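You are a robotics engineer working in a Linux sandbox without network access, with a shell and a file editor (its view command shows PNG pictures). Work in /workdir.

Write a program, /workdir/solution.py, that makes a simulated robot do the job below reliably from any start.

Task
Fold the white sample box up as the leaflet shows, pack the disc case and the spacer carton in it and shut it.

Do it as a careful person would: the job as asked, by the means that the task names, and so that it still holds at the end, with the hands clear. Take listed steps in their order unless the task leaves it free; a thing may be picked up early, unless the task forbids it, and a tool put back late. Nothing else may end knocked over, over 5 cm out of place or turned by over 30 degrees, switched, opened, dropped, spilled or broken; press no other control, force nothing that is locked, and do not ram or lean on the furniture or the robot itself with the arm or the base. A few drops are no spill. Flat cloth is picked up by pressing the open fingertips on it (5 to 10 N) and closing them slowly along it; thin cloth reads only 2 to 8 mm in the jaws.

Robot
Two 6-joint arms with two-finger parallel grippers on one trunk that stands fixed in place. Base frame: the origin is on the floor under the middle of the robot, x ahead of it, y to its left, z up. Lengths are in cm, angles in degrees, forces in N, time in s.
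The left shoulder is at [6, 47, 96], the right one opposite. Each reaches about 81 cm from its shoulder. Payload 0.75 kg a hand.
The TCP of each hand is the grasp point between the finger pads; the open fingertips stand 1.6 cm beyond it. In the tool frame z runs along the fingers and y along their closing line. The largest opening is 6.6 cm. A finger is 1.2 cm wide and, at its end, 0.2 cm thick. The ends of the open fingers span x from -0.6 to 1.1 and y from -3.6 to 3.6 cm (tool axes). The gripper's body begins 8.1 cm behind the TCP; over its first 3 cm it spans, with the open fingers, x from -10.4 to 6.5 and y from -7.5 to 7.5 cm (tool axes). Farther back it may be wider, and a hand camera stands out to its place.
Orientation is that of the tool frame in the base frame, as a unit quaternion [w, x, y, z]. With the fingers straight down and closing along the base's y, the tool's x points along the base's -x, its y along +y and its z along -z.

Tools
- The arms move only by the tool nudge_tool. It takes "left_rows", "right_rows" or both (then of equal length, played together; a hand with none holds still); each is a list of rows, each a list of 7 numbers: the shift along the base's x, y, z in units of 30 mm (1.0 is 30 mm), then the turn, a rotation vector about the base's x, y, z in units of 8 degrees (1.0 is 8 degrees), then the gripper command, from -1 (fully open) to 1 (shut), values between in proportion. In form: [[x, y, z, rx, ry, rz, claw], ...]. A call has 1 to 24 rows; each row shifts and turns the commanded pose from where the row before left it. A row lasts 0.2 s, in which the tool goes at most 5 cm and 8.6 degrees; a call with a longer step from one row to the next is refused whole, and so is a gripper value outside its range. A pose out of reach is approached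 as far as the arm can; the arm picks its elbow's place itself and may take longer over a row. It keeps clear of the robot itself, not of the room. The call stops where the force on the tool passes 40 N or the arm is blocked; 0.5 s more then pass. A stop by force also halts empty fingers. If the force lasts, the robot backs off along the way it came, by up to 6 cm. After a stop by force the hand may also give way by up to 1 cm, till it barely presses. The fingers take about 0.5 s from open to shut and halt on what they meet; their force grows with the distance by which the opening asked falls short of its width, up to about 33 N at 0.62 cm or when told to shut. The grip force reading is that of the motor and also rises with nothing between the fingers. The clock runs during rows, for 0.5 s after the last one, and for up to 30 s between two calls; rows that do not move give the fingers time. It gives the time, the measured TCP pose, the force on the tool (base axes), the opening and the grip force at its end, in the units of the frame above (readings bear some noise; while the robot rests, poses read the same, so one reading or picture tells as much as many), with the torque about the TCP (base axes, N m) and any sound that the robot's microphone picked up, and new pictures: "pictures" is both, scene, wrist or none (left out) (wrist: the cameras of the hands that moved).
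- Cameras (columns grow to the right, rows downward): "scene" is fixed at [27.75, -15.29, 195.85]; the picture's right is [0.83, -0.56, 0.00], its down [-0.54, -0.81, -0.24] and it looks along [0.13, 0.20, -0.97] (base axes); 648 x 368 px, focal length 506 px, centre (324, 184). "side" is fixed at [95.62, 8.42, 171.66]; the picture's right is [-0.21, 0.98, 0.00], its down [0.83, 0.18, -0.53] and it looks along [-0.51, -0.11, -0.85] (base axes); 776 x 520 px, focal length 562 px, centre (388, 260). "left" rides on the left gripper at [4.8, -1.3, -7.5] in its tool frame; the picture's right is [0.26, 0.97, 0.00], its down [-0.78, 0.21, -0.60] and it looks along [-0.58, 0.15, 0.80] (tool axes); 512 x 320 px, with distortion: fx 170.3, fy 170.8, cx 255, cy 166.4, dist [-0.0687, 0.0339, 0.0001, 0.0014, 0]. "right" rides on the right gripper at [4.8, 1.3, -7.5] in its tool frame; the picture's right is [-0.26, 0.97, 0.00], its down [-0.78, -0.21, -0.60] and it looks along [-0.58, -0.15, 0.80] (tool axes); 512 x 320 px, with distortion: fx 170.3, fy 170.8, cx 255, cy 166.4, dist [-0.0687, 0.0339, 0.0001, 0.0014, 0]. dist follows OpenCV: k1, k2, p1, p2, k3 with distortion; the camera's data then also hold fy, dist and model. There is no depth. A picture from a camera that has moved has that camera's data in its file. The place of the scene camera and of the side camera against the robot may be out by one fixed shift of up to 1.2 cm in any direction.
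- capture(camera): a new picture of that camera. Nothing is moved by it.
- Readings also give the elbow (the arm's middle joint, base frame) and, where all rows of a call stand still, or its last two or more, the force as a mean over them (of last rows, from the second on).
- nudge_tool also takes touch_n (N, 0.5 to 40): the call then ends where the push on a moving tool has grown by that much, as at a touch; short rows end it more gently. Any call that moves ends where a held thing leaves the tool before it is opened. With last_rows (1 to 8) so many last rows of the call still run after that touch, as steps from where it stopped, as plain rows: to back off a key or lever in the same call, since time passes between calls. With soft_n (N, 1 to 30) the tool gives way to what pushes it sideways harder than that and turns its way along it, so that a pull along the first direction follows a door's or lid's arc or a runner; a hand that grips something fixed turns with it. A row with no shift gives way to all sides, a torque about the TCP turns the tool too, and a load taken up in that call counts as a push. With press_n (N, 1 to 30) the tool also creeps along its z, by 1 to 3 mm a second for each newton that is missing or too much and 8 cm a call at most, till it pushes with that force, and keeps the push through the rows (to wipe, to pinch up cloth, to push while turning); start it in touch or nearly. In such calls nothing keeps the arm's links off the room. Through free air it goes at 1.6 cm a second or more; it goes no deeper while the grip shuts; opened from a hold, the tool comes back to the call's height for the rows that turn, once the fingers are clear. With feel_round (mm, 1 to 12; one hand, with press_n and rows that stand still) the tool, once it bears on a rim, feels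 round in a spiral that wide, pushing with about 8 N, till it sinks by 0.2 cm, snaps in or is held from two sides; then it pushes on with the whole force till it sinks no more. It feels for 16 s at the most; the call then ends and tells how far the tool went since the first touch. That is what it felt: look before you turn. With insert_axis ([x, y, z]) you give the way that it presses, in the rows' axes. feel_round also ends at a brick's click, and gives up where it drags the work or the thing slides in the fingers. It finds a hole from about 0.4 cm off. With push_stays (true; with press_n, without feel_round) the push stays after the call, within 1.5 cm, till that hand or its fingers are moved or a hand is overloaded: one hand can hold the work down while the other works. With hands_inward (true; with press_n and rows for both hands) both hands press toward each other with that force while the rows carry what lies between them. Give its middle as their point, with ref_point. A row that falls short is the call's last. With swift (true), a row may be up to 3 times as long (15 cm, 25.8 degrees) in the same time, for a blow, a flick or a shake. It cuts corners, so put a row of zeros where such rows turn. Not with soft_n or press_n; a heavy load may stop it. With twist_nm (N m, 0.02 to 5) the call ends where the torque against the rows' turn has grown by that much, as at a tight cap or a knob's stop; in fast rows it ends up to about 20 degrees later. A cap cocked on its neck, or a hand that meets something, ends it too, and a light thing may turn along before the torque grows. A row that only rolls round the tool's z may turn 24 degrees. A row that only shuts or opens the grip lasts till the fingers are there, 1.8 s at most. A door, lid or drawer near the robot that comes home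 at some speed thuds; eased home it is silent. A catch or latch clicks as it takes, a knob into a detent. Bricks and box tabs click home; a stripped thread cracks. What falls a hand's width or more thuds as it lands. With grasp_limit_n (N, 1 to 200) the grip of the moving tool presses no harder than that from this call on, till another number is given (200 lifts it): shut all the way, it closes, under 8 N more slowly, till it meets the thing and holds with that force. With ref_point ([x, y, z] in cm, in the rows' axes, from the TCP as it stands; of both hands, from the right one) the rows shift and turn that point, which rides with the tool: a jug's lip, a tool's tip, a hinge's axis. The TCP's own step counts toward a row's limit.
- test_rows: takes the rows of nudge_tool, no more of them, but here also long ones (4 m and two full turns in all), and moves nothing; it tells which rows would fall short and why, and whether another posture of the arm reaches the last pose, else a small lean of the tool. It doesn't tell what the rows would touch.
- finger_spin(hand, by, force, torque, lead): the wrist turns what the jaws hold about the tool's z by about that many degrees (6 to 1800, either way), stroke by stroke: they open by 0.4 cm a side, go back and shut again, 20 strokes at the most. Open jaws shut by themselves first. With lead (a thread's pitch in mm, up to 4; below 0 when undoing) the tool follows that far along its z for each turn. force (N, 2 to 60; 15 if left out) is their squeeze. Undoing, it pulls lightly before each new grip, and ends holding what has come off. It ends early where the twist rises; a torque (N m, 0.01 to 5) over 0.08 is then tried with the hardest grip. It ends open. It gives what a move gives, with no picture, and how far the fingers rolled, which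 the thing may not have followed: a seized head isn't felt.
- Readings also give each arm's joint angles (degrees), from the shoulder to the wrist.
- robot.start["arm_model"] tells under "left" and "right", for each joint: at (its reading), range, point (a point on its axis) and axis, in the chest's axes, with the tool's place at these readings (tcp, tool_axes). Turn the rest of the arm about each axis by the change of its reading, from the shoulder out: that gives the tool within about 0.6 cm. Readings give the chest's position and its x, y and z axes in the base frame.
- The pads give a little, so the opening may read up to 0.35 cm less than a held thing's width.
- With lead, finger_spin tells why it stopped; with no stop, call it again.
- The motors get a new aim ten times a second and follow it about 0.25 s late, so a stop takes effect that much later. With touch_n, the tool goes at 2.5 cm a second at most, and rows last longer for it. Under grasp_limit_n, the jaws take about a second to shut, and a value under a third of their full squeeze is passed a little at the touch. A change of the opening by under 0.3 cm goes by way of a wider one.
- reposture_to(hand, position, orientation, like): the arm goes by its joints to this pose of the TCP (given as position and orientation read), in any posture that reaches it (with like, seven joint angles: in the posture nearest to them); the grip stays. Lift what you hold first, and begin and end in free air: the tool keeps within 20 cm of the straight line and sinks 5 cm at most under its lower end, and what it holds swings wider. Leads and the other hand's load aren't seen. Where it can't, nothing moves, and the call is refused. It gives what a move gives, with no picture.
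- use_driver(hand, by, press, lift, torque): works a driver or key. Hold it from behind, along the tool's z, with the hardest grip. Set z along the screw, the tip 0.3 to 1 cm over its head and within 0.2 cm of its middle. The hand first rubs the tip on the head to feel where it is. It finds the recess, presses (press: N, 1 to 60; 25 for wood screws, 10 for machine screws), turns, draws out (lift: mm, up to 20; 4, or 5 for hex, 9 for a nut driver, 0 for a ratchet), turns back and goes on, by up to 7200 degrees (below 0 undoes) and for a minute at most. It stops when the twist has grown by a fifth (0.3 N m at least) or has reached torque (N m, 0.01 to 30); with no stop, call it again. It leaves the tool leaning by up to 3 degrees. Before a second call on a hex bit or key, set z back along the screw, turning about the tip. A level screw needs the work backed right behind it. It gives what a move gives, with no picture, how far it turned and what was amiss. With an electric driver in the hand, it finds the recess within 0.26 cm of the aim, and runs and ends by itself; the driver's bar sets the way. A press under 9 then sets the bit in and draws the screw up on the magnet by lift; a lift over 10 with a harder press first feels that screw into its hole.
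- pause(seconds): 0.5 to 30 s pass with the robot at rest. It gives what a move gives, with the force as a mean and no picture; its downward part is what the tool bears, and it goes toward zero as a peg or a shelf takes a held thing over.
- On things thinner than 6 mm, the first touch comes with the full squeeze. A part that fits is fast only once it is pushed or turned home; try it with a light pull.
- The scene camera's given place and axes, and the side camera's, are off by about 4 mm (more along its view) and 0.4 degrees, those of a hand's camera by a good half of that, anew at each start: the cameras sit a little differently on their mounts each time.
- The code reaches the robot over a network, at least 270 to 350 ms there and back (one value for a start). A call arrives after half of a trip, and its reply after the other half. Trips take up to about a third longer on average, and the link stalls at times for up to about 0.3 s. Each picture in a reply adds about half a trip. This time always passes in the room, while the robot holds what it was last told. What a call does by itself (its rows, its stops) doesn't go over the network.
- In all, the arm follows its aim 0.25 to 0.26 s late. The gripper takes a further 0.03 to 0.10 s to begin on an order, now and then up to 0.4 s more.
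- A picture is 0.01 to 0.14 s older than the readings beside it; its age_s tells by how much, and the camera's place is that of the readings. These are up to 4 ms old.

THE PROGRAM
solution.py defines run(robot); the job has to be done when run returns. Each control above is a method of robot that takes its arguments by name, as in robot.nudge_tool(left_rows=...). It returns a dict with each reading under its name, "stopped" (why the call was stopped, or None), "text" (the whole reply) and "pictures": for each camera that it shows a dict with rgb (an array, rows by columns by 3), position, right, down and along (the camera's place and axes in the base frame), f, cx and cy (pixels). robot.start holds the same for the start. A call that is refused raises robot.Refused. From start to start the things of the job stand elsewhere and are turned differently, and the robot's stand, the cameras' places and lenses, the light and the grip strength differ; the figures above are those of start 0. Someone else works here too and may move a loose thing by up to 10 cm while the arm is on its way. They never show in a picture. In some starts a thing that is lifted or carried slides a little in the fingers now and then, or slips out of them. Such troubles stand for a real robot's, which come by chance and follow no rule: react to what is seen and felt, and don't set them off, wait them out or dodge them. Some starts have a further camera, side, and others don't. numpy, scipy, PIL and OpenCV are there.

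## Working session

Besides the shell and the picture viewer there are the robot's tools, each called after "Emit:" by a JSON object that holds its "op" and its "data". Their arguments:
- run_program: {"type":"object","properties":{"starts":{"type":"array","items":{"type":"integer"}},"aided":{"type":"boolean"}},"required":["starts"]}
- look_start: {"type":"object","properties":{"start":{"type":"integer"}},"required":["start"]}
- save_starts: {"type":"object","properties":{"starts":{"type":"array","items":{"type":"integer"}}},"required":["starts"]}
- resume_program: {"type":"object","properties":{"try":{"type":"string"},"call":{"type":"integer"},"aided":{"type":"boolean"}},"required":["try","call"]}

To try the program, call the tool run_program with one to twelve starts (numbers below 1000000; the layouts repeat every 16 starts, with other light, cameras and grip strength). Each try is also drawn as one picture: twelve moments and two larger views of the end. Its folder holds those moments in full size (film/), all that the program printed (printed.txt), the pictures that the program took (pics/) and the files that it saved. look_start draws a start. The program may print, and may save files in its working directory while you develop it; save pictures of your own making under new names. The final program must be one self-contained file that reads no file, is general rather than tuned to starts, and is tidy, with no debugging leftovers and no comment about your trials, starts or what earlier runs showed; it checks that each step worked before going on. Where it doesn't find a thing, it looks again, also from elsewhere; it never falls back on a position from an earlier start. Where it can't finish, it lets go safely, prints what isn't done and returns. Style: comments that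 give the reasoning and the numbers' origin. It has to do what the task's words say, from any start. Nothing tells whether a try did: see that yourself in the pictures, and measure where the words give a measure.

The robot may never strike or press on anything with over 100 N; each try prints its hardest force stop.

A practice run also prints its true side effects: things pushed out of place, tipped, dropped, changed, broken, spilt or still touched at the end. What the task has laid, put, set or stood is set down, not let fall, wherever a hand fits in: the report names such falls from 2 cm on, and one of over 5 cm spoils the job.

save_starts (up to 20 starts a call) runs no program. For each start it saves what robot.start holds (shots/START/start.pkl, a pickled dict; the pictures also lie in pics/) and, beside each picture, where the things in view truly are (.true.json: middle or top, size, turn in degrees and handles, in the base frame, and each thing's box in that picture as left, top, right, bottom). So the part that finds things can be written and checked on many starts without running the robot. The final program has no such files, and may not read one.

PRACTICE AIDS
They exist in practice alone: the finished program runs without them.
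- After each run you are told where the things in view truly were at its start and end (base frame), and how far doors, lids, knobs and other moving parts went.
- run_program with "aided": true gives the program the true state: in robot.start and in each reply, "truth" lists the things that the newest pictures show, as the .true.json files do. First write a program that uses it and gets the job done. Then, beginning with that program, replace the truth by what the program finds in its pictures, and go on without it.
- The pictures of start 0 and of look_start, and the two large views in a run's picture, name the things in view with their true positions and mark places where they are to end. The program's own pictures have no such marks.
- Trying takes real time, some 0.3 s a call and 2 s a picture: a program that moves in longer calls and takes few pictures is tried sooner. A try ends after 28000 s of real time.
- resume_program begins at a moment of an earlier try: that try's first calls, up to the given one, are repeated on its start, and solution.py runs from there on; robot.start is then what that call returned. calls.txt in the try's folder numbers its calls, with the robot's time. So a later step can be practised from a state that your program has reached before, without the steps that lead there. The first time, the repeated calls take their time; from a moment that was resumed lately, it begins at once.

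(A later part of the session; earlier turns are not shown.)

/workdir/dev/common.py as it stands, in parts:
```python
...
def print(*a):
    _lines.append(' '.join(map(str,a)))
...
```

```bash
cd /workdir; sed -n 1,125p src/f_plan.py; cat src/j_pack.py | sed -n 1,75p; sed -n '/def shut/,$p' src/j_pack.py
```

```text
# ---------------------------------------------------------------- planning

# The gripper as balls: centre (tool axes, from the point between the fingertips) and radius.
BODY = np.array([(0, 4.9, -12, 2.8), (0, -4.9, -12, 2.8), (0, 0, -12.5, 3.2), (-8.3, 0, -12.9, 3.2),
                 (-4, 0, -14, 3), (4.4, 0, -9.8, 2.3), (0, 0, -17, 3.5), (0, 0, -22, 4)])
FINGERS = np.array([(0, s * 0.6 * r, z, r) for s in (1, -1) for z, r in ((-0.7, 0.6), (-3, 1.2), (-6.5, 1.9))])
RADII = np.r_[FINGERS[:, 3], BODY[:, 3], [3.8] * 6, 4.5]      # the last seven: forearm and elbow
IS_BODY = slice(len(FINGERS), len(FINGERS) + len(BODY))
DOWN = frame(-EZ, EY)


def hand_balls(p, R, gap):
    """Centres of the balls of fingers and gripper, for one pose or an array of them."""
    apart = np.r_[np.sign(FINGERS[:, 1]), np.zeros(len(BODY))][:, None] * EY / 2
    local = np.vstack([FINGERS, BODY])[:, :3] + apart * np.asarray(gap)[..., None, None]
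    return p[..., None, :] + local @ np.swapaxes(R, -1, -2)


def arm_balls(hand, elbow):
    wrist = hand[..., -1:, :]
    return np.concatenate([hand, wrist + (elbow[..., None, :] - wrist) * np.arange(1, 8)[:, None] / 7], -2)


def between(a, b):
    """The least clearance between two arms, each given as the centres of its balls. The robot
    itself keeps 1.7 cm more round a forearm, as test_rows tells."""
    radii = RADII + 1.7 * (np.arange(len(RADII)) >= IS_BODY.stop)
    distance = np.linalg.norm(a[..., :, None, :] - b[..., None, :, :], axis=-1)
    return (distance - radii[:, None] - radii).min((-1, -2))


class Solid:
    """A convex obstacle, as the planes (normal, offset) that bound it in its own frame."""

    def __init__(self, planes, centre=np.zeros(3), axes=np.eye(3)):
        planes = np.array(planes, float)
        planes /= np.linalg.norm(planes[:, :3], axis=1)[:, None]
        self.normals = planes[:, :3] @ axes.T
        self.offsets = planes[:, 3] + self.normals @ centre

    @classmethod
    def block(cls, size, centre, axes=np.eye(3)):
        return cls([(*(s * e), half) for e, half in zip(np.eye(3), vec(*size) / 2) for s in (1, -1)], centre, axes)

    def distance(self, points):
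        return (points @ self.normals.T - self.offsets).max(-1)


# The robot's own platform, which carries the arms, and the column under it.
TRUNK = {"platform": Solid.block((60, 140, 8), vec(-10, 0, 88)), "column": Solid.block((22, 22, 84), vec(0, 0, 42))}


class Role:
    """The ways in which one hand could do its part of a step.

    Each way is a cost, its settings, and the poses (place, axes, opening) that it passes in the
    box frame. Ways on which the gripper would meet the table or a standing panel are dropped.
    beside tells for a helping hand which poses of the other hand and of its own may coincide. A
    hand that presses down, on the flat blank or at its last pose, needs the table under it.
    """

    def __init__(self, ways, angles, beside=np.s_[::2, -1:], hands=HANDS, presses=False):
        self.beside, self.hands = beside, hands
        p, R, gap = (np.array([[pose[i] for pose in poses] for _, _, poses in ways]) for i in range(3))
        balls, walls = hand_balls(p, R, gap), standing(angles)[::2]
        body, radii = balls[:, :, IS_BODY], RADII[IS_BODY]
        keep = np.flatnonzero((body[..., 2] - radii).min((1, 2)) > 0.6)
        keep = [i for i in keep if not len(walls) or (cdist(body[i].reshape(-1, 3), walls).min(1)
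                                                      .reshape(-1, len(radii)) > radii + 0.3).all()]
        self.p, self.R, self.balls = p[keep], R[keep], balls[keep]
        self.pressed = self.p[..., 2] < 0.5
        self.pressed[:, -1] |= presses
        self.cost = np.array([ways[i][0] for i in keep], float)
        self.settings = [ways[i][1] for i in keep]


class Planner(Rig):
    """Chooses hands and postures, and takes the hands there without meeting anything."""

    def __init__(self, robot):
        super().__init__(robot)
        self.solids = dict(TRUNK)
        self.table = None       # the part of its top that has been seen, as a Solid

    def clearance(self, balls, radii=RADII, ignore=()):
        return np.min([(solid.distance(balls) - radii).min(-1) for name, solid in self.solids.items() if name not in ignore], 0)

    def options(self, hand, role, box, least, ignore):
        """The ways that this hand can take with the box at that place: index, cost and balls."""
        arm, (B, c) = self.arms[hand], box
        q, elbow, reach = arm.ik(role.p @ B.T + c, B @ role.R)
        q = q - arm.error
        # The aim of a pressing shoulder leads by 0.05 radians; a straight wrist is singular.
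        low, high = np.maximum(arm.limits[:, 0] + 0.12, [-9, -9, -9, -9, 0.3, -9]), arm.limits[:, 1] - [0.12, 0.05, 0.12, 0.12, 0.12, 0.12]
        # What is to spare, in cm.
        spare = np.minimum(reach - 0.7, (np.minimum(q - low, high - q) * [12, 24, 12, 12, 12, 12]).min(-1)).min(-1)
        index = np.flatnonzero((hand in role.hands) & (spare > least) & (np.abs(np.diff(q, axis=1)).max((1, 2), initial=0) < 2))
        balls = arm_balls(role.balls[index] @ B.T + c, elbow[index])
        spare = np.minimum(spare[index], self.clearance(balls, ignore=ignore).min(-1, initial=99) - 0.8)
        over = -self.table.distance(balls[:, :, [0, 3]]).min(-1)
        spare = np.minimum(spare, np.where(role.pressed[index], over, 99).min(-1, initial=99))
        cost = role.cost[index] + 3 * np.exp(-spare / 2) + 0.2 * np.abs(q[index, :, 3]).mean(1)
        order = [i for i in np.argsort(cost) if spare[i] > least]
        return index[order], cost[order], balls[order]

    def plan(self, roles, box=None, least=0.0, ignore=()):
        """The cheapest (hand, settings) for each role, or None. One hand takes the first role. The
        other one takes the rest, and keeps still at each one's last pose while the first works."""
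        box, found = box or self.tracker.box(), []
        for worker, helper in (HANDS, HANDS[::-1]):
            index, cost, balls = self.options(worker, roles[0], box, least, ignore)
            helps = [self.options(helper, role, box, least, ignore) for role in roles[1:] if len(index)]
            for i in range(min(len(index), 12 if helps else 1) if all(len(h[0]) for h in helps) else 0):
                total, chosen = cost[i], [(worker, roles[0].settings[index[i]])]
                for role, (index2, cost2, balls2) in zip(roles[1:], helps):
                    apart = between(balls[i, role.beside[0], None], balls2[:60, None, role.beside[1]]).min((1, 2))
                    costs = np.where(apart > 1.5, cost2[:60] + 3 * np.exp(1 - apart / 2), np.inf)
                    total += costs.min()
                    chosen.append((helper, role.settings[index2[costs.argmin()]]))
                if total < np.inf:
                    found.append((total, chosen))
        return min(found, key=lambda f: f[0])[1] if found else None

    def world(self, p=None, R=None, opening=None, load=None):

# ---------------------------------------------------------------- packing

# Grips, as the hand's lean, its distance from the item's middle and its roll. Only the upright ones fit
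# between the box's walls; the others reach up to 9 cm farther.
UPRIGHT = [(lean, 0, 0) for lean in (0, 10, -10, 18, -18, 25, -25, 30)]
EASY, PACKING = grasp_role(UPRIGHT[:-1], {}), grasp_role(UPRIGHT, {})
FETCHING = grasp_role([(lean, off, roll) for lean in (0, 14, -14, 26, -26, 38, -38, -46) for off in (0, 2, 3.8)
                       for roll in (0, -10, 10) if abs(lean) > 20 or not off], {})


class Packer(Folder):
    """The steps that fill the box and shut it."""

    def __init__(self, robot):
        super().__init__(robot)
        self.todo[-1:-1] = [item.name for item in self.items]
        self.stowed = set()
        self.carried = None

    def raise_back(self):
        hand, settings = self.brace("back")
        self.approach(hand, *lid_pinch(settings, 0, 5), 3.5)
        self.go(hand, lid_pinch(settings, 0), (None, None, 0), (), (), (), grasp_limit_n=14)
        self.note("pinched", hand, 0)
        if not 0.05 < self.arms[hand].gap < 0.6:
            raise Stopped("the fingers missed the %s" % settings[0])
        for totals in np.split(np.linspace(0, LID_UP, 18), 3):
            self.go(hand, *(lid_pinch(settings, total) for total in totals), step=1)
            self.note("lid", hand, totals[-1])
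        self.call("pause", seconds=3)
        self.go(hand, *(lid_pinch(settings, total) for total in np.linspace(LID_UP, 38, 8)), (None, None, 3), (), lid_pinch(settings, 38, 5), step=1.5)
        self.let_go(HANDS[hand == "left"])
        if self.see_lid() < LID_LOW - 10:
            raise Stopped("the back wall has not stayed up")

    def see_lid(self):
        """The lid may lie flat, stand raised, have sprung back, stand on its tuck or be shut. While
        the spacer's colour shows in the box, it is not shut."""
        cases = [{"back": back, "lid": lid} for back, lid in ((0, 0), (LID_LOW, 2), (40, 25), (52, 53), (72, 62), (90, 90))]
        for hands in ((), HANDS):       # once for the hands to get away, and once with a free view
            self.park(*hands)
            view, (B, c) = self.picture("scene"), self.tracker.box()
            within = view.pixels(np.mgrid[-7:7:40j, -7:1:20j, 2:3].reshape(3, -1).T @ B.T + c)
            self.tracker.disturb(0.5, 1.5)
            self.tracker.best_case(view, cases[:-1] if view.sample(tints(view)["yellow"], within).mean() > 0.012 else cases, 4)
        self.note("lid seen %.0f %.0f" % (self.tracker.angles()["back"], self.tracker.angles()["lid"]), "left", 0)
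        return self.tracker.angles()["back"] + self.tracker.angles()["lid"]

    def grasps(self, item, hand, role, ground=None, least=0.0):
        """For each grip with which this hand reaches the item, the cost and the settings."""
        (B, c), found = self.tracker.box(), {}
        walls = standing(self.tracker.angles()) @ B.T + c
        for index, cost, balls in zip(*self.options(hand, role, ground or item.ground(), least, [item.name])):
            if (cdist(balls[-1], walls).min(1, initial=99) > RADII).all():
                found.setdefault(role.settings[index][0], (cost, role.settings[index]))
        return found

    def rim(self, item, ground):
        return border(item.size / 2, 2) @ ground[0].T + ground[1]

    def fits(self, item, ground):
        """Whether an item can lie there, on the table and with room for the fingers."""
        rim, placed = self.rim(item, ground), self.tracker.placed()
        blank = np.vstack([marks(placed)[0][::3], *(R @ vec(*PANELS[name][3].mean(0), 0) + t for name, (R, t) in placed.items())])
        return (self.table.distance(rim).max() < -1 and self.clearance(rim + EZ, 0, [item.name]) > 2
                and cdist(rim[:, :2], blank[:, :2]).min() > 2.8)

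    def aside(self, item, ground):
        """How far an item would lie from the blank if that lay where both hands reach it best."""
        lid = np.sign(self.tracker.box()[0][1, 1])
        return Solid.block((28, 56, 50), vec(42, 7 * lid, TABLE)).distance(self.rim(item, ground)).min()

    def find_stowage(self, item):
        """Hand, settings there and here, and the place that is most out of the way."""
    def shut(self):
        """One hand steadies the box while the other one swings the lid over until the tuck stands on
        the front wall. The first hand then pushes the tuck off the wall, and the lid goes home."""
        hand, settings = self.brace("lid")
        helper = HANDS[hand == "left"]
        spot = self.arms[helper].target()
        B, c = self.tracker.box()
        x, R = ((spot[0] - c) @ B)[0], B.T @ spot[1]
        angles = self.tracker.angles()
        total = max(LID_LOW - 2, min(70, angles["back"] + angles["lid"] - 20))

        def tucking(y, z=6.5):
            return vec(x, y - 0.48 * abs(R[1, 0]), z), R, 0.0

        self.approach(hand, *lid_push(settings, total, 2))
        self.go(hand, *(lid_push(settings, t) for t in np.arange(total, 143, 3)), lid_push(settings, 143), step=1.2)
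        self.note("over", hand, 143)
        self.go(helper, (None, None, None, 0 * EZ), tucking(-9, 7.2), tucking(-11.5, 7.2), step=1)
        self.go(hand, *(lid_push(settings, t) for t in (148, 153, 158, 162)), step=0.6)
        self.note("hover", hand, 162)
        self.go(helper, tucking(-9.8, 7.2), step=0.5)
        self.settle(helper, within=0.2)
        self.note("near", helper, 162)
        self.push(helper, [tucking(y, 7.2) for y in (-8.6, -8, -7.5, -7.5)], 5)
        self.go(hand, lid_push(settings, 165), step=0.3)
        self.note("down", hand, 165)
        self.push(helper, [tucking(-7.7, 6.6)], 5)
        self.go(hand, lid_push(settings, 168.5), step=0.3)
        self.note("in", hand, 168.5)
        self.go(helper, (*tucking(-11.5, 6.8), 0 * EZ), step=1)
        self.note("left", hand, 168.5)
        self.go(hand, lid_push(settings, 180), (None, None, None, -10 * EZ), (), step=0.4)
        self.note("pressed", hand, 0)
        self.let_go(helper)
        self.let_go(hand)
        if self.see_lid() < 170:
            raise Stopped("the lid has not stayed shut")
```

```bash
cd /workdir; for s in 128 129 130 136 131 133 138; do echo "== $s"; awk '/==== .* back/{p=1} /==== .* (disc|spacer)/{p=0} p' runs/062_start$s/out.txt | grep -v "look#" | cut -c1-230 | head -14; done
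```

```text
== 128
==== #451 left back ear
#451 chose ('left', (array([0.18, 0.18, 0.97]), array([-0.86,  0.51,  0.07]))) ('right', ('left side', np.float64(-2.5), 15, 1))
   #468 push 2.1 gap 0.00 g24 F [-2.  4.  1.] miss [ 0.1  -0.11  0.18] RBE=-42 RS=89 RFE=-41 LBE=151 LS=86 LFE=-39 box 43.5 -2.6 0
   #469 push 0.6 gap 0.00 g23 F [ 0. -1. -0.] miss [ 0.08 -0.14  0.21] RBE=-42 RS=89 RFE=-41 LBE=151 LS=86 LFE=-39 box 43.5 -2.6 0
   #470 push 1.8 gap 0.00 g23 F [ 3. -3. -0.] miss [ 0.06 -0.1   0.18] RBE=-42 RS=89 RFE=-41 LBE=151 LS=86 LFE=-39 box 43.5 -2.6 0
#472 measured left back ear guess 89 seen 89.0+-7.0 true 85.9; left side guess 85 seen 84.3+-0.5 true 86.3; fit 1.10 110 box off [ 0.64 -0.1 ] 0.2
==== #475 right back ear
#475 chose ('left', (array([-0.18,  0.18,  0.97]), array([-0.02, -0.98,  0.18]))) ('right', ('right side', np.float64(-5.0), -30, -1))
   #501 push 1.1 gap 0.00 g23 F [-4.  5. -0.] miss [-0.07 -0.3   0.61] RBE=156 RS=86 RFE=-40 LBE=86 LS=89 LFE=-39 box 43.8 -2.5 0
   #502 push 2.3 gap 0.00 g24 F [-3.  3.  1.] miss [-0.12 -0.15  0.57] RBE=154 RS=86 RFE=-40 LBE=86 LS=89 LFE=-39 box 43.8 -2.5 0
   #503 push 3.0 gap 0.00 g24 F [-3.  5. -0.] miss [-0.13 -0.18  0.7 ] RBE=154 RS=86 RFE=-40 LBE=86 LS=89 LFE=-39 box 43.8 -2.6 0
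#505 measured right back ear guess 89 seen 88.1+-1.6 true 87.9; right side guess 85 seen 85.8+-1.0 true 86.4; fit 0.99 120 box off [ 0.16 -0.43] -0.2
==== #508 left front ear
#508 chose ('right', (array([-0., -0.,  1.]), array([0.87, 0.5 , 0.  ]))) ('left', ('left side', np.float64(5.0), -15, -1))
== 129
==== #296 left back ear
   #305 drawn 6.0 gap 0.19 g33 F [ 2.  1. -0.] miss [0.25 0.02 0.12] RBE=-44 RS=97 RFE=-43 LBE=-41 LS=93 LFE=-40 box 40.7 -3.4 2
#309 measured left side guess 89 seen 86.7+-0.5 true 87.2; fit 0.99 103 box off [-0.49 -0.38] 0.5
#309 chose ('left', (array([ 0.47, -0.  ,  0.88]), array([-0.76,  0.5 ,  0.41]))) ('right', ('left side', np.float64(-5.0), 15, 1))
   #322 push 1.1 gap 0.00 g26 F [ 3. -5. -1.] miss [ 0.01  0.02 -0.23] RBE=-44 RS=97 RFE=-43 LBE=155 LS=85 LFE=-40 box 40.6 -3.6 0
   #323 push 0.8 gap 0.00 g26 F [ 2. -5. -1.] miss [ 0.    0.02 -0.22] RBE=-44 RS=97 RFE=-43 LBE=155 LS=85 LFE=-40 box 40.6 -3.6 0
   #324 push 0.6 gap 0.00 g26 F [ 2. -4. -0.] miss [-0.01  0.03 -0.21] RBE=-44 RS=97 RFE=-43 LBE=155 LS=84 LFE=-40 box 40.6 -3.6 0
#326 measured left back ear guess 89 seen 88.5+-0.6 true 88.6; left side guess 85 seen 83.8+-1.2 true 84.5; fit 1.06 82 box off [-0.52 -0.31] 0.6
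==== #329 right back ear
#329 chose ('left', (array([-0., -0.,  1.]), array([-0.87,  0.5 ,  0.  ]))) ('right', ('right side', np.float64(-5.0), -30, -1))
   #342 push 1.8 gap 0.00 g26 F [ 2. -3.  0.] miss [-0.1  -0.22  0.28] RBE=149 RS=86 RFE=-43 LBE=88 LS=89 LFE=-40 box 40.5 -3.7 0
   #343 push 3.0 gap 0.00 g26 F [ 1. -3.  1.] miss [-0.13 -0.23  0.27] RBE=149 RS=86 RFE=-43 LBE=88 LS=89 LFE=-40 box 40.5 -3.7 0
   #344 push 3.0 gap 0.00 g26 F [ 0. -3.  0.] miss [-0.14 -0.21  0.27] RBE=148 RS=86 RFE=-43 LBE=88 LS=89 LFE=-40 box 40.5 -3.7 0
#346 measured right back ear guess 89 seen 84.5+-0.5 true 84.7; right side guess 85 seen 85.1+-0.6 true 85.7; fit 0.88 124 box off [-0.43 -0.31] 0.4
== 130
==== #292 left back ear
   #298 drawn 6.0 gap 0.20 g23 F [-0. -0. -1.] miss [ 0.08 -0.   -0.04] RS=96 RBE=-44 RFE=-43 LS=95 LBE=-42 LFE=-41 box 40.9 -2.3 0
#302 measured left side guess 89 seen 88.7+-0.8 true 88.8; fit 0.94 110 box off [0.26 0.18] 0.0
#302 chose ('left', (array([ 0.47, -0.  ,  0.88]), array([-0.76,  0.5 ,  0.41]))) ('right', ('left side', np.float64(-2.5), 30, 1))
   #320 push 1.1 gap 0.00 g16 F [-1.  3. -0.] miss [ 0.09  0.13 -0.03] RS=96 RBE=-44 RFE=-43 LS=85 LBE=152 LFE=-41 box 40.7 -2.6 0
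   #321 push 2.2 gap 0.00 g16 F [ 1. -3. -1.] miss [ 0.11  0.01 -0.03] RS=96 RBE=-44 RFE=-43 LS=85 LBE=152 LFE=-41 box 40.7 -2.5 0
   #322 push 2.2 gap 0.00 g16 F [ 1. -1. -0.] miss [ 0.11 -0.01 -0.02] RS=96 RBE=-44 RFE=-43 LS=85 LBE=152 LFE=-41 box 40.7 -2.5 0
#324 measured left back ear guess 89 seen 86.6+-0.5 true 86.6; left side guess 85 seen 83.4+-1.2 true 85.0; fit 1.03 95 box off [0.2  0.17] 0.3
==== #327 right back ear
#327 chose ('left', (array([-0., -0.,  1.]), array([-0.87,  0.5 ,  0.  ]))) ('right', ('right side', np.float64(-5.0), -30, -1))
   #341 push 0.8 gap 0.00 g16 F [ 2. -4. -1.] miss [-0.23 -0.11  0.12] RS=86 RBE=150 RFE=-43 front=1 LS=89 LBE=87 LFE=-41 box 40.6 -2.7 0
   #342 push 0.9 gap 0.00 g16 F [ 0. -0. -1.] miss [-0.25 -0.13  0.13] RS=86 RBE=149 RFE=-43 front=1 LS=89 LBE=86 LFE=-41 box 40.6 -2.7 0
   #343 push 1.0 gap 0.00 g16 F [ 1. -3. -1.] miss [-0.25 -0.13  0.14] RS=86 RBE=149 RFE=-43 front=1 LS=89 LBE=86 LFE=-41 box 40.6 -2.7 0
#345 measured right back ear guess 89 seen 85.0+-0.5 true 85.0; right side guess 85 seen 85.0+-0.6 true 85.7; fit 1.01 137 box off [0.12 0.24] -0.4
== 136
==== #307 left back ear
#307 chose ('left', (array([ 0.47, -0.  ,  0.88]), array([-0.76,  0.5 ,  0.41]))) ('right', ('left side', np.float64(-5.0), 15, 1))
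   #323 push 0.5 gap 0.00 g26 F [ 2. -1. -1.] miss [ 0.12  0.07 -0.02] LS=85 LBE=150 LFE=-39 RS=95 RBE=-38 RFE=-38 tuck=84 box 39.1 -3.0 0
   #324 push 0.3 gap 0.00 g26 F [-0.  1.  0.] miss [ 0.11  0.06 -0.01] LS=85 LBE=150 LFE=-39 RS=95 RBE=-38 RFE=-38 tuck=84 box 39.1 -3.0 0
   #325 push 0.8 gap 0.00 g26 F [ 1.  2. -0.] miss [0.08 0.04 0.  ] LS=85 LBE=150 LFE=-39 RS=95 RBE=-38 RFE=-38 tuck=84 box 39.1 -3.0 0
#327 measured left back ear guess 89 seen 86.1+-0.6 true 85.7; left side guess 85 seen 84.0+-1.4 true 85.2; fit 1.14 67 box off [ 0.24 -0.04] -0.0
==== #330 right back ear
#330 chose ('left', (array([-0., -0.,  1.]), array([-0.87,  0.5 ,  0.  ]))) ('right', ('right side', np.float64(-5.0), -30, -1))
   #344 push 0.3 gap 0.00 g26 F [-2.  4.  0.] miss [-0.07  0.01  0.26] LS=89 LBE=86 LFE=-39 RS=86 RBE=150 RFE=-37 tuck=84 box 39.1 -3.4 0
   #345 push 0.7 gap 0.00 g25 F [-0.  3.  0.] miss [-0.06 -0.04  0.29] LS=89 LBE=86 LFE=-39 RS=86 RBE=150 RFE=-37 tuck=84 box 39.1 -3.4 0
   #346 push 0.5 gap 0.00 g26 F [1. 1. 0.] miss [-0.07 -0.05  0.29] LS=89 LBE=86 LFE=-39 RS=86 RBE=150 RFE=-37 tuck=84 box 39.1 -3.4 0
#348 measured right back ear guess 89 seen 85.6+-0.5 true 85.5; right side guess 85 seen 84.8+-0.6 true 85.6; fit 1.05 83 box off [0.06 0.21] -0.7
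==== #351 left front ear
#351 chose ('right', (array([ 0.18, -0.18,  0.97]), array([ 0.86,  0.51, -0.07]))) ('left', ('left side', np.float64(0.0), -30, -1))
== 131
==== #369 left back ear
   #375 drawn 6.0 gap 0.21 g26 F [-0. -0. -1.] miss [ 0.03 -0.1   0.05] RS=95 RBE=-39 LS=91 LFE=-23 RFE=-38 LBE=-24 box 40.1 -0.3 0
#379 measured left side guess 89 seen 88.3+-0.7 true 88.4; fit 0.98 103 box off [-0.21 -0.16] -0.4
#379 chose ('left', (array([ 0.47, -0.  ,  0.88]), array([-0.76,  0.5 ,  0.41]))) ('right', ('left side', np.float64(-2.5), 30, 1))
   #395 push 2.9 gap 0.00 g20 F [ 2. -2.  1.] miss [ 0.03 -0.04  0.19] RS=95 RBE=-39 LS=85 LFE=-23 RFE=-38 LBE=153 box 39.9 -0.4 0
   #396 push 3.0 gap 0.00 g20 F [ 0. -1. -1.] miss [ 0.03 -0.04  0.2 ] RS=95 RBE=-39 LS=85 LFE=-23 RFE=-38 LBE=153 box 39.9 -0.4 0
   #397 push 3.0 gap 0.00 g20 F [ 1. -0. -1.] miss [ 0.04 -0.07  0.2 ] RS=95 RBE=-39 LS=85 LFE=-23 RFE=-38 LBE=153 box 39.9 -0.4 0
#399 measured left back ear guess 89 seen 87.5+-0.5 true 87.4; left side guess 85 seen 83.9+-1.0 true 85.2; fit 0.90 88 box off [-0.17 -0.11] -0.3
==== #402 right back ear
#402 chose ('left', (array([-0., -0.,  1.]), array([-0.87,  0.5 ,  0.  ]))) ('right', ('right side', np.float64(-5.0), -30, -1))
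   #414 STOP a pose is out of the right arm's reach 0.0 gap 0.00 g20 F [-1.  1.  0.] miss [ 0.06 -0.11  0.1 ] RS=95 RBE=-39 LS=88 LFE=-23 RFE=-38 LBE=87 box 40.2 0.2 0
#418 measured right back ear guess -38 seen -38.9+-5.8 true -38.8; right side guess 95 seen 95.1+-1.1 true 93.9; fit 0.77 58 box off [-0.14 -0.15] -0.8
==== #424 right back ear
#424 chose ('left', (array([-0., -0.,  1.]), array([-0.87,  0.5 ,  0.  ]))) ('right', ('right side', np.float64(-5.0), -42, -1))
== 133
==== #316 left back ear
#316 chose ('left', (array([-0., -0.,  1.]), array([-0.87,  0.5 ,  0.  ]))) ('right', ('left side', np.float64(-5.0), 30, -1))
   #332 push 0.9 gap 0.00 g24 F [ 1.  1. -1.] miss [-0.11  0.07 -0.14] LBE=158 LS=86 RBE=-42 RS=88 LFE=-40 RFE=-41 box 42.2 13.0 0
   #333 push 1.2 gap 0.00 g24 F [-0.  1. -1.] miss [-0.11  0.07 -0.14] LBE=157 LS=86 RBE=-42 RS=88 LFE=-40 RFE=-41 box 42.2 13.0 0
   #334 push 2.6 gap 0.00 g24 F [-1.  2.  1.] miss [ 0.02 -0.01 -0.05] LBE=155 LS=86 RBE=-42 RS=88 LFE=-40 RFE=-41 box 42.2 13.0 0
#336 measured left back ear guess 89 seen 88.7+-0.6 true 89.1; left side guess 85 seen 84.6+-0.5 true 85.9; fit 0.98 124 box off [-0.22  0.74] 2.0
==== #339 right back ear
#339 chose ('left', (array([-0., -0.,  1.]), array([-0.87,  0.5 ,  0.  ]))) ('right', ('right side', np.float64(-5.0), -42, -1))
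   #356 push 3.0 gap 0.00 g24 F [ 3. -0.  0.] miss [0.05 0.04 0.06] LBE=89 LS=88 RBE=156 RS=88 LFE=-40 RFE=-41 box 42.3 13.2 0
   #357 push 3.0 gap 0.00 g24 F [ 2.  0. -1.] miss [0.02 0.04 0.07] LBE=89 LS=88 RBE=156 RS=87 LFE=-40 RFE=-41 box 42.3 13.2 0
   #358 push 3.0 gap 0.00 g24 F [ 3. -0. -0.] miss [0.01 0.04 0.07] LBE=89 LS=88 RBE=155 RS=87 LFE=-40 RFE=-41 box 42.3 13.2 0
#360 measured right back ear guess 89 seen 88.5+-0.5 true 88.6; right side guess 85 seen 86.7+-0.5 true 87.3; fit 0.93 138 box off [-0.34  0.63] 0.3
==== #363 left front ear
#363 chose ('right', (array([ 0.33, -0.33,  0.88]), array([0.06, 0.94, 0.33]))) ('left', ('left side', np.float64(5.0), 0, -1))
== 138
==== #283 left back ear
   #288 drawn 6.0 gap 0.18 g25 F [-0. -0. -2.] miss [0.   0.01 0.14] LFE=-41 LS=95 RBE=-43 LBE=-42 RS=96 RFE=-43 box 40.6 -1.1 1
#292 measured left side guess 89 seen 89.4+-0.7 true 88.8; fit 0.82 94 box off [ 0.2  -0.01] 0.1
#292 chose ('left', (array([ 0.47, -0.  ,  0.88]), array([-0.76,  0.5 ,  0.41]))) ('right', ('left side', np.float64(-2.5), 30, 1))
   #306 push 1.0 gap 0.00 g24 F [ 2. -5. -0.] miss [ 0.15 -0.05 -0.  ] LFE=-41 LS=86 RBE=-43 LBE=151 RS=96 RFE=-43 box 40.2 -1.4 0
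   #307 push 0.7 gap 0.00 g24 F [ 3. -5. -2.] miss [ 0.11 -0.05 -0.08] LFE=-41 LS=86 RBE=-43 LBE=151 RS=96 RFE=-43 box 40.2 -1.4 0
   #308 push 1.2 gap 0.00 g24 F [ 3. -4. -0.] miss [ 0.1  -0.04 -0.08] LFE=-41 LS=86 RBE=-43 LBE=152 RS=96 RFE=-43 box 40.2 -1.4 0
#310 measured left back ear guess 89 seen 86.5+-0.5 true 86.6; left side guess 85 seen 83.6+-1.3 true 85.7; fit 1.00 70 box off [0.33 0.14] 0.4
==== #313 right back ear
#313 chose ('left', (array([-0., -0.,  1.]), array([-0.87,  0.5 ,  0.  ]))) ('right', ('right side', np.float64(-5.0), -30, -1))
   #329 push 0.5 gap 0.00 g25 F [-3.  6. -0.] miss [-0.19 -0.01  0.08] LFE=-41 LS=88 RBE=149 LBE=86 RS=86 RFE=-43 box 40.3 -1.1 0
   #330 push 1.1 gap 0.00 g24 F [-3.  4. -0.] miss [-0.17 -0.02  0.09] LFE=-41 LS=88 RBE=149 LBE=86 RS=86 RFE=-43 box 40.3 -1.1 0
   #331 push 1.9 gap 0.00 g24 F [-1.  4.  0.] miss [-0.17 -0.04  0.11] LFE=-41 LS=88 RBE=149 LBE=86 RS=86 RFE=-43 box 40.3 -1.1 0
#333 measured right back ear guess 89 seen 84.4+-0.4 true 84.7; right side guess 85 seen 85.6+-0.5 true 86.4; fit 0.92 136 box off [ 0.1  -0.01] 0.3
```

```bash
cd /workdir; cat > dev/step <<'E'
#!/bin/bash
# step run stepname keepregex [maxlines]
awk -v s="$2" '/^====/{n=$0; sub(/^==== #[0-9]+ /,"",n); p=(n==s)} p' runs/$1/out.txt | grep -v "look#" | python3 -c "
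import sys,re
keep=sys.argv[1]
for l in sys.stdin:
    l=re.sub(r' ([A-Za-z]+)=-?\d+',lambda m:m[0] if re.fullmatch(keep,m[1]) else '',l.rstrip())
    l=re.sub(r'np\.\w+\(([^)]*)\)|array',lambda m:m[1] or '',l); print(re.sub(' +',' ',l)[:210])" "$3" | head -${4:-30}
E
chmod +x dev/step; for s in 128 129 130 136 131 133 138; do echo "== $s"; dev/step 062_start$s back 'back|lid|LW|RW' 9; done
```

```text
== 128
==== #1186 back
 #1197 drawn 2.0 gap 0.18 g33 F [-3. -2. -1.] miss [-0.19 0.06 -0. ] RW=93 LW=95 box 46.5 1.1 0
#1201 measured left side guess 89 seen 90.2+-0.7 true 90.9; fit 0.00 2 box off [ 0.13 -0.33] -0.5
#1201 chose ('left', ('left wing', 15, 15, 1)) ('right', (([-3. , -2. , 0.56]), ([-0. , -0.54, 0.84]), ([ 1., -0., 0.])))
 #1215 pinched 0.0 gap 0.22 g14 F [ 0. 0. -1.] miss [-0.11 0.13 -0.32] RW=93 LW=90 box 46.6 1.1 0
 #1216 lid 24.1 gap 0.22 g13 F [ 0. -4. -4.] miss [-0.13 0.11 -0.46] RW=93 back=11 lid=13 LW=90 box 46.6 1.1 1
 #1217 lid 53.1 gap 0.22 g13 F [-1. 2. -8.] miss [-0.08 0.29 -0.52] RW=93 back=13 lid=40 LW=90 box 46.7 1.1 5
 #1218 lid 82.0 gap 0.22 g14 F [-2. 9. -8.] miss [ 0.02 0.62 -0.55] RW=93 back=15 lid=66 LW=90 box 46.8 1.0 8
 #1225 lid seen 8 12 0.0 gap 6.59 g0 F [1. 1. 0.] miss [-0.05 -0.07 0.1 ] RW=93 back=1 lid=23 LW=90 box 46.7 0.9 0
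== 129
==== #905 back
#905 chose ('right', ('left wing', 15, 25, 1)) ('left', (([3. , 0. , 0.56]), ([0.27, 0.47, 0.84]), ([-0.87, 0.5 , 0. ])))
 #920 pinched 0.0 gap 0.22 g14 F [-2. -1. -2.] miss [-0.35 -0.09 -0.38] back=2 RW=97 lid=-1 LW=90 box 50.0 0.3 0
 #921 lid 24.1 gap 0.22 g14 F [ 2. 1. -3.] miss [-0.1 -0.14 -0.32] back=18 RW=97 lid=9 LW=90 box 50.0 0.4 0
 #922 lid 53.1 gap 0.22 g14 F [ 4. 2. -2.] miss [-0.44 0.4 -0.84] back=37 RW=97 lid=16 LW=90 box 49.9 0.3 0
 #923 the left forearm leant on something, up to 5 N
 #923 lid 82.0 gap 0.22 g14 F [-1. 5. -3.] miss [-0.9 3.43 -0.72] back=52 RW=97 lid=10 LW=88 box 50.6 0.5 2
 #930 lid seen 15 5 0.0 gap 6.60 g0 F [ 0. 0. -1.] miss [-0.01 -0.05 0.27] back=16 RW=97 lid=2 LW=90 box 50.6 1.1 0
== 130
==== #981 back
#981 chose ('left', ('left wing', 15, 15, 1)) ('right', (([-3. , -2. , 0.56]), ([-0. , -0.54, 0.84]), ([ 1., -0., 0.])))
 #994 pinched 0.0 gap 0.22 g14 F [ 0. -0. -1.] miss [-0.07 0.16 -0.11] RW=96 LW=90 box 45.2 -0.8 0
 #995 lid 24.1 gap 0.22 g13 F [ 1. -2. -3.] miss [-0.07 0.07 -0.24] back=19 RW=96 lid=4 LW=90 box 45.2 -0.8 0
 #996 lid 53.1 gap 0.22 g13 F [ 0. 3. -5.] miss [-0.1 0.04 -0.15] back=47 RW=96 lid=4 LW=90 box 45.2 -0.9 0
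 #997 lid 82.0 gap 0.22 g13 F [-0. 4. -5.] miss [-0.07 0.04 -0.16] back=73 RW=96 lid=4 LW=90 box 45.2 -0.9 0
 #1004 lid seen 24 2 0.0 gap 6.60 g0 F [ 1. -0. 0.] miss [-0. -0.03 0.11] back=27 RW=96 lid=-1 LW=89 box 45.2 -0.9 0
== 136
==== #825 back
#825 chose ('left', ('left wing', 0, 15, -1)) ('right', (([ 3. , -2. , 0.45]), ([-0. , -0.31, 0.95]), ([-1., 0., 0.])))
 #840 pinched 0.0 gap 0.23 g14 F [-0. 1. -3.] miss [-0.2 0.32 -0.37] LW=90 RW=95 box 43.7 -4.4 0
 #841 lid 24.1 gap 0.23 g14 F [-0. 2. -2.] miss [-0.14 0.19 -0.28] back=18 LW=91 lid=8 RW=95 box 43.7 -4.4 0
 #842 lid 53.1 gap 0.23 g14 F [-1. 1. -5.] miss [-0.13 0.11 -0.06] back=46 LW=90 lid=6 RW=95 box 43.7 -4.4 0
 #843 lid 82.0 gap 0.23 g14 F [-2. 5. -4.] miss [-0.08 0.15 0.03] back=73 LW=90 lid=6 RW=95 box 43.7 -4.4 0
 #851 lid seen 100 80 0.0 gap 6.59 g0 F [ 1. -0. 0.] miss [0.05 0.03 0.1 ] back=27 LW=90 lid=-1 RW=95 box 43.7 -4.5 0
== 131
==== #1331 back
#1331 chose ('left', ('left wing', 15, 15, 1)) ('right', (([-3. , -2. , 0.56]), ([-0. , -0.54, 0.84]), ([ 1., -0., 0.])))
 #1342 pinched 0.0 gap 0.21 g16 F [-1. 1. -2.] miss [ 0. 0.09 -0.46] RW=97 LW=90 box 46.1 0.1 0
 #1343 lid 24.1 gap 0.21 g15 F [-1. 1. -5.] miss [ 0.05 -0.18 -0.1 ] back=21 RW=97 lid=5 LW=90 box 46.1 0.1 0
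 #1344 lid 53.1 gap 0.21 g16 F [ 0. 1. -3.] miss [ 0.05 0.05 -0.35] back=46 RW=97 lid=7 LW=90 box 46.1 0.1 0
 #1345 lid 82.0 gap 0.21 g15 F [-1. 7. -6.] miss [ 0.05 0.13 -0.24] back=76 RW=97 lid=2 LW=90 box 46.1 0.0 0
 #1352 lid seen 25 4 0.0 gap 6.60 g0 F [-1. -0. 0.] miss [ 0.04 -0.17 -0.07] back=29 RW=97 lid=-1 LW=90 box 46.1 0.0 0
== 133
==== #869 back
#869 chose ('left', ('left wing', 0, 25, -1)) ('right', (([ 0. , -2. , 0.45]), ([-0. , -0.31, 0.95]), ([ 1., -0., 0.])))
 #883 pinched 0.0 gap 0.22 g14 F [-1. 2. -0.] miss [-0.08 0.19 -0.13] LW=91 RW=96 box 41.6 2.0 0
 #884 lid 24.1 gap 0.22 g14 F [-2. 1. -3.] miss [-0.16 0.05 -0.21] lid=4 LW=90 RW=96 box 41.6 2.0 0
 #885 lid 53.1 gap 0.22 g14 F [-2. 1. -4.] miss [-0.16 0.15 -0.3 ] lid=5 LW=91 RW=96 box 41.6 2.0 0
 #886 lid 82.0 gap 0.22 g14 F [-2. 2. -4.] miss [-0.18 -0.02 -0.28] back=74 lid=5 LW=91 RW=96 box 41.6 2.0 0
 #894 lid seen 23 4 0.0 gap 6.59 g0 F [ 0. -0. 0.] miss [-0.07 -0.16 0.04] back=27 lid=-1 LW=90 RW=96 box 41.6 2.0 0
== 138
==== #1076 back
#1076 chose ('left', ('left wing', 15, 25, -1)) ('right', (([ 3. , -2. , 0.45]), ([-0. , -0.31, 0.95]), ([ 1., -0., 0.])))
 #1087 pinched 0.0 gap 0.22 g15 F [ 1. -1. -2.] miss [ 0.02 0.13 -0.3 ] RW=96 LW=89 box 41.2 -3.9 0
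 #1088 lid 24.1 gap 0.22 g16 F [ 1. -1. -4.] miss [ 0.08 0.05 -0.17] back=19 lid=5 RW=96 LW=90 box 41.2 -4.0 0
 #1089 lid 53.1 gap 0.22 g16 F [-0. 3. -6.] miss [ 0.12 0.14 -0.12] back=46 lid=5 RW=96 LW=90 box 41.2 -4.0 0
 #1090 lid 82.0 gap 0.22 g16 F [ 1. -4. 0.] miss [ 0.1 0.04 -0.05] back=72 lid=7 RW=96 LW=90 box 41.2 -4.0 0
 #1098 lid seen 25 1 0.0 gap 6.59 g0 F [ 1. -0. 0.] miss [ 0.02 0.11 -0.03] back=26 lid=-1 RW=96 LW=89 box 41.2 -4.0 0
```

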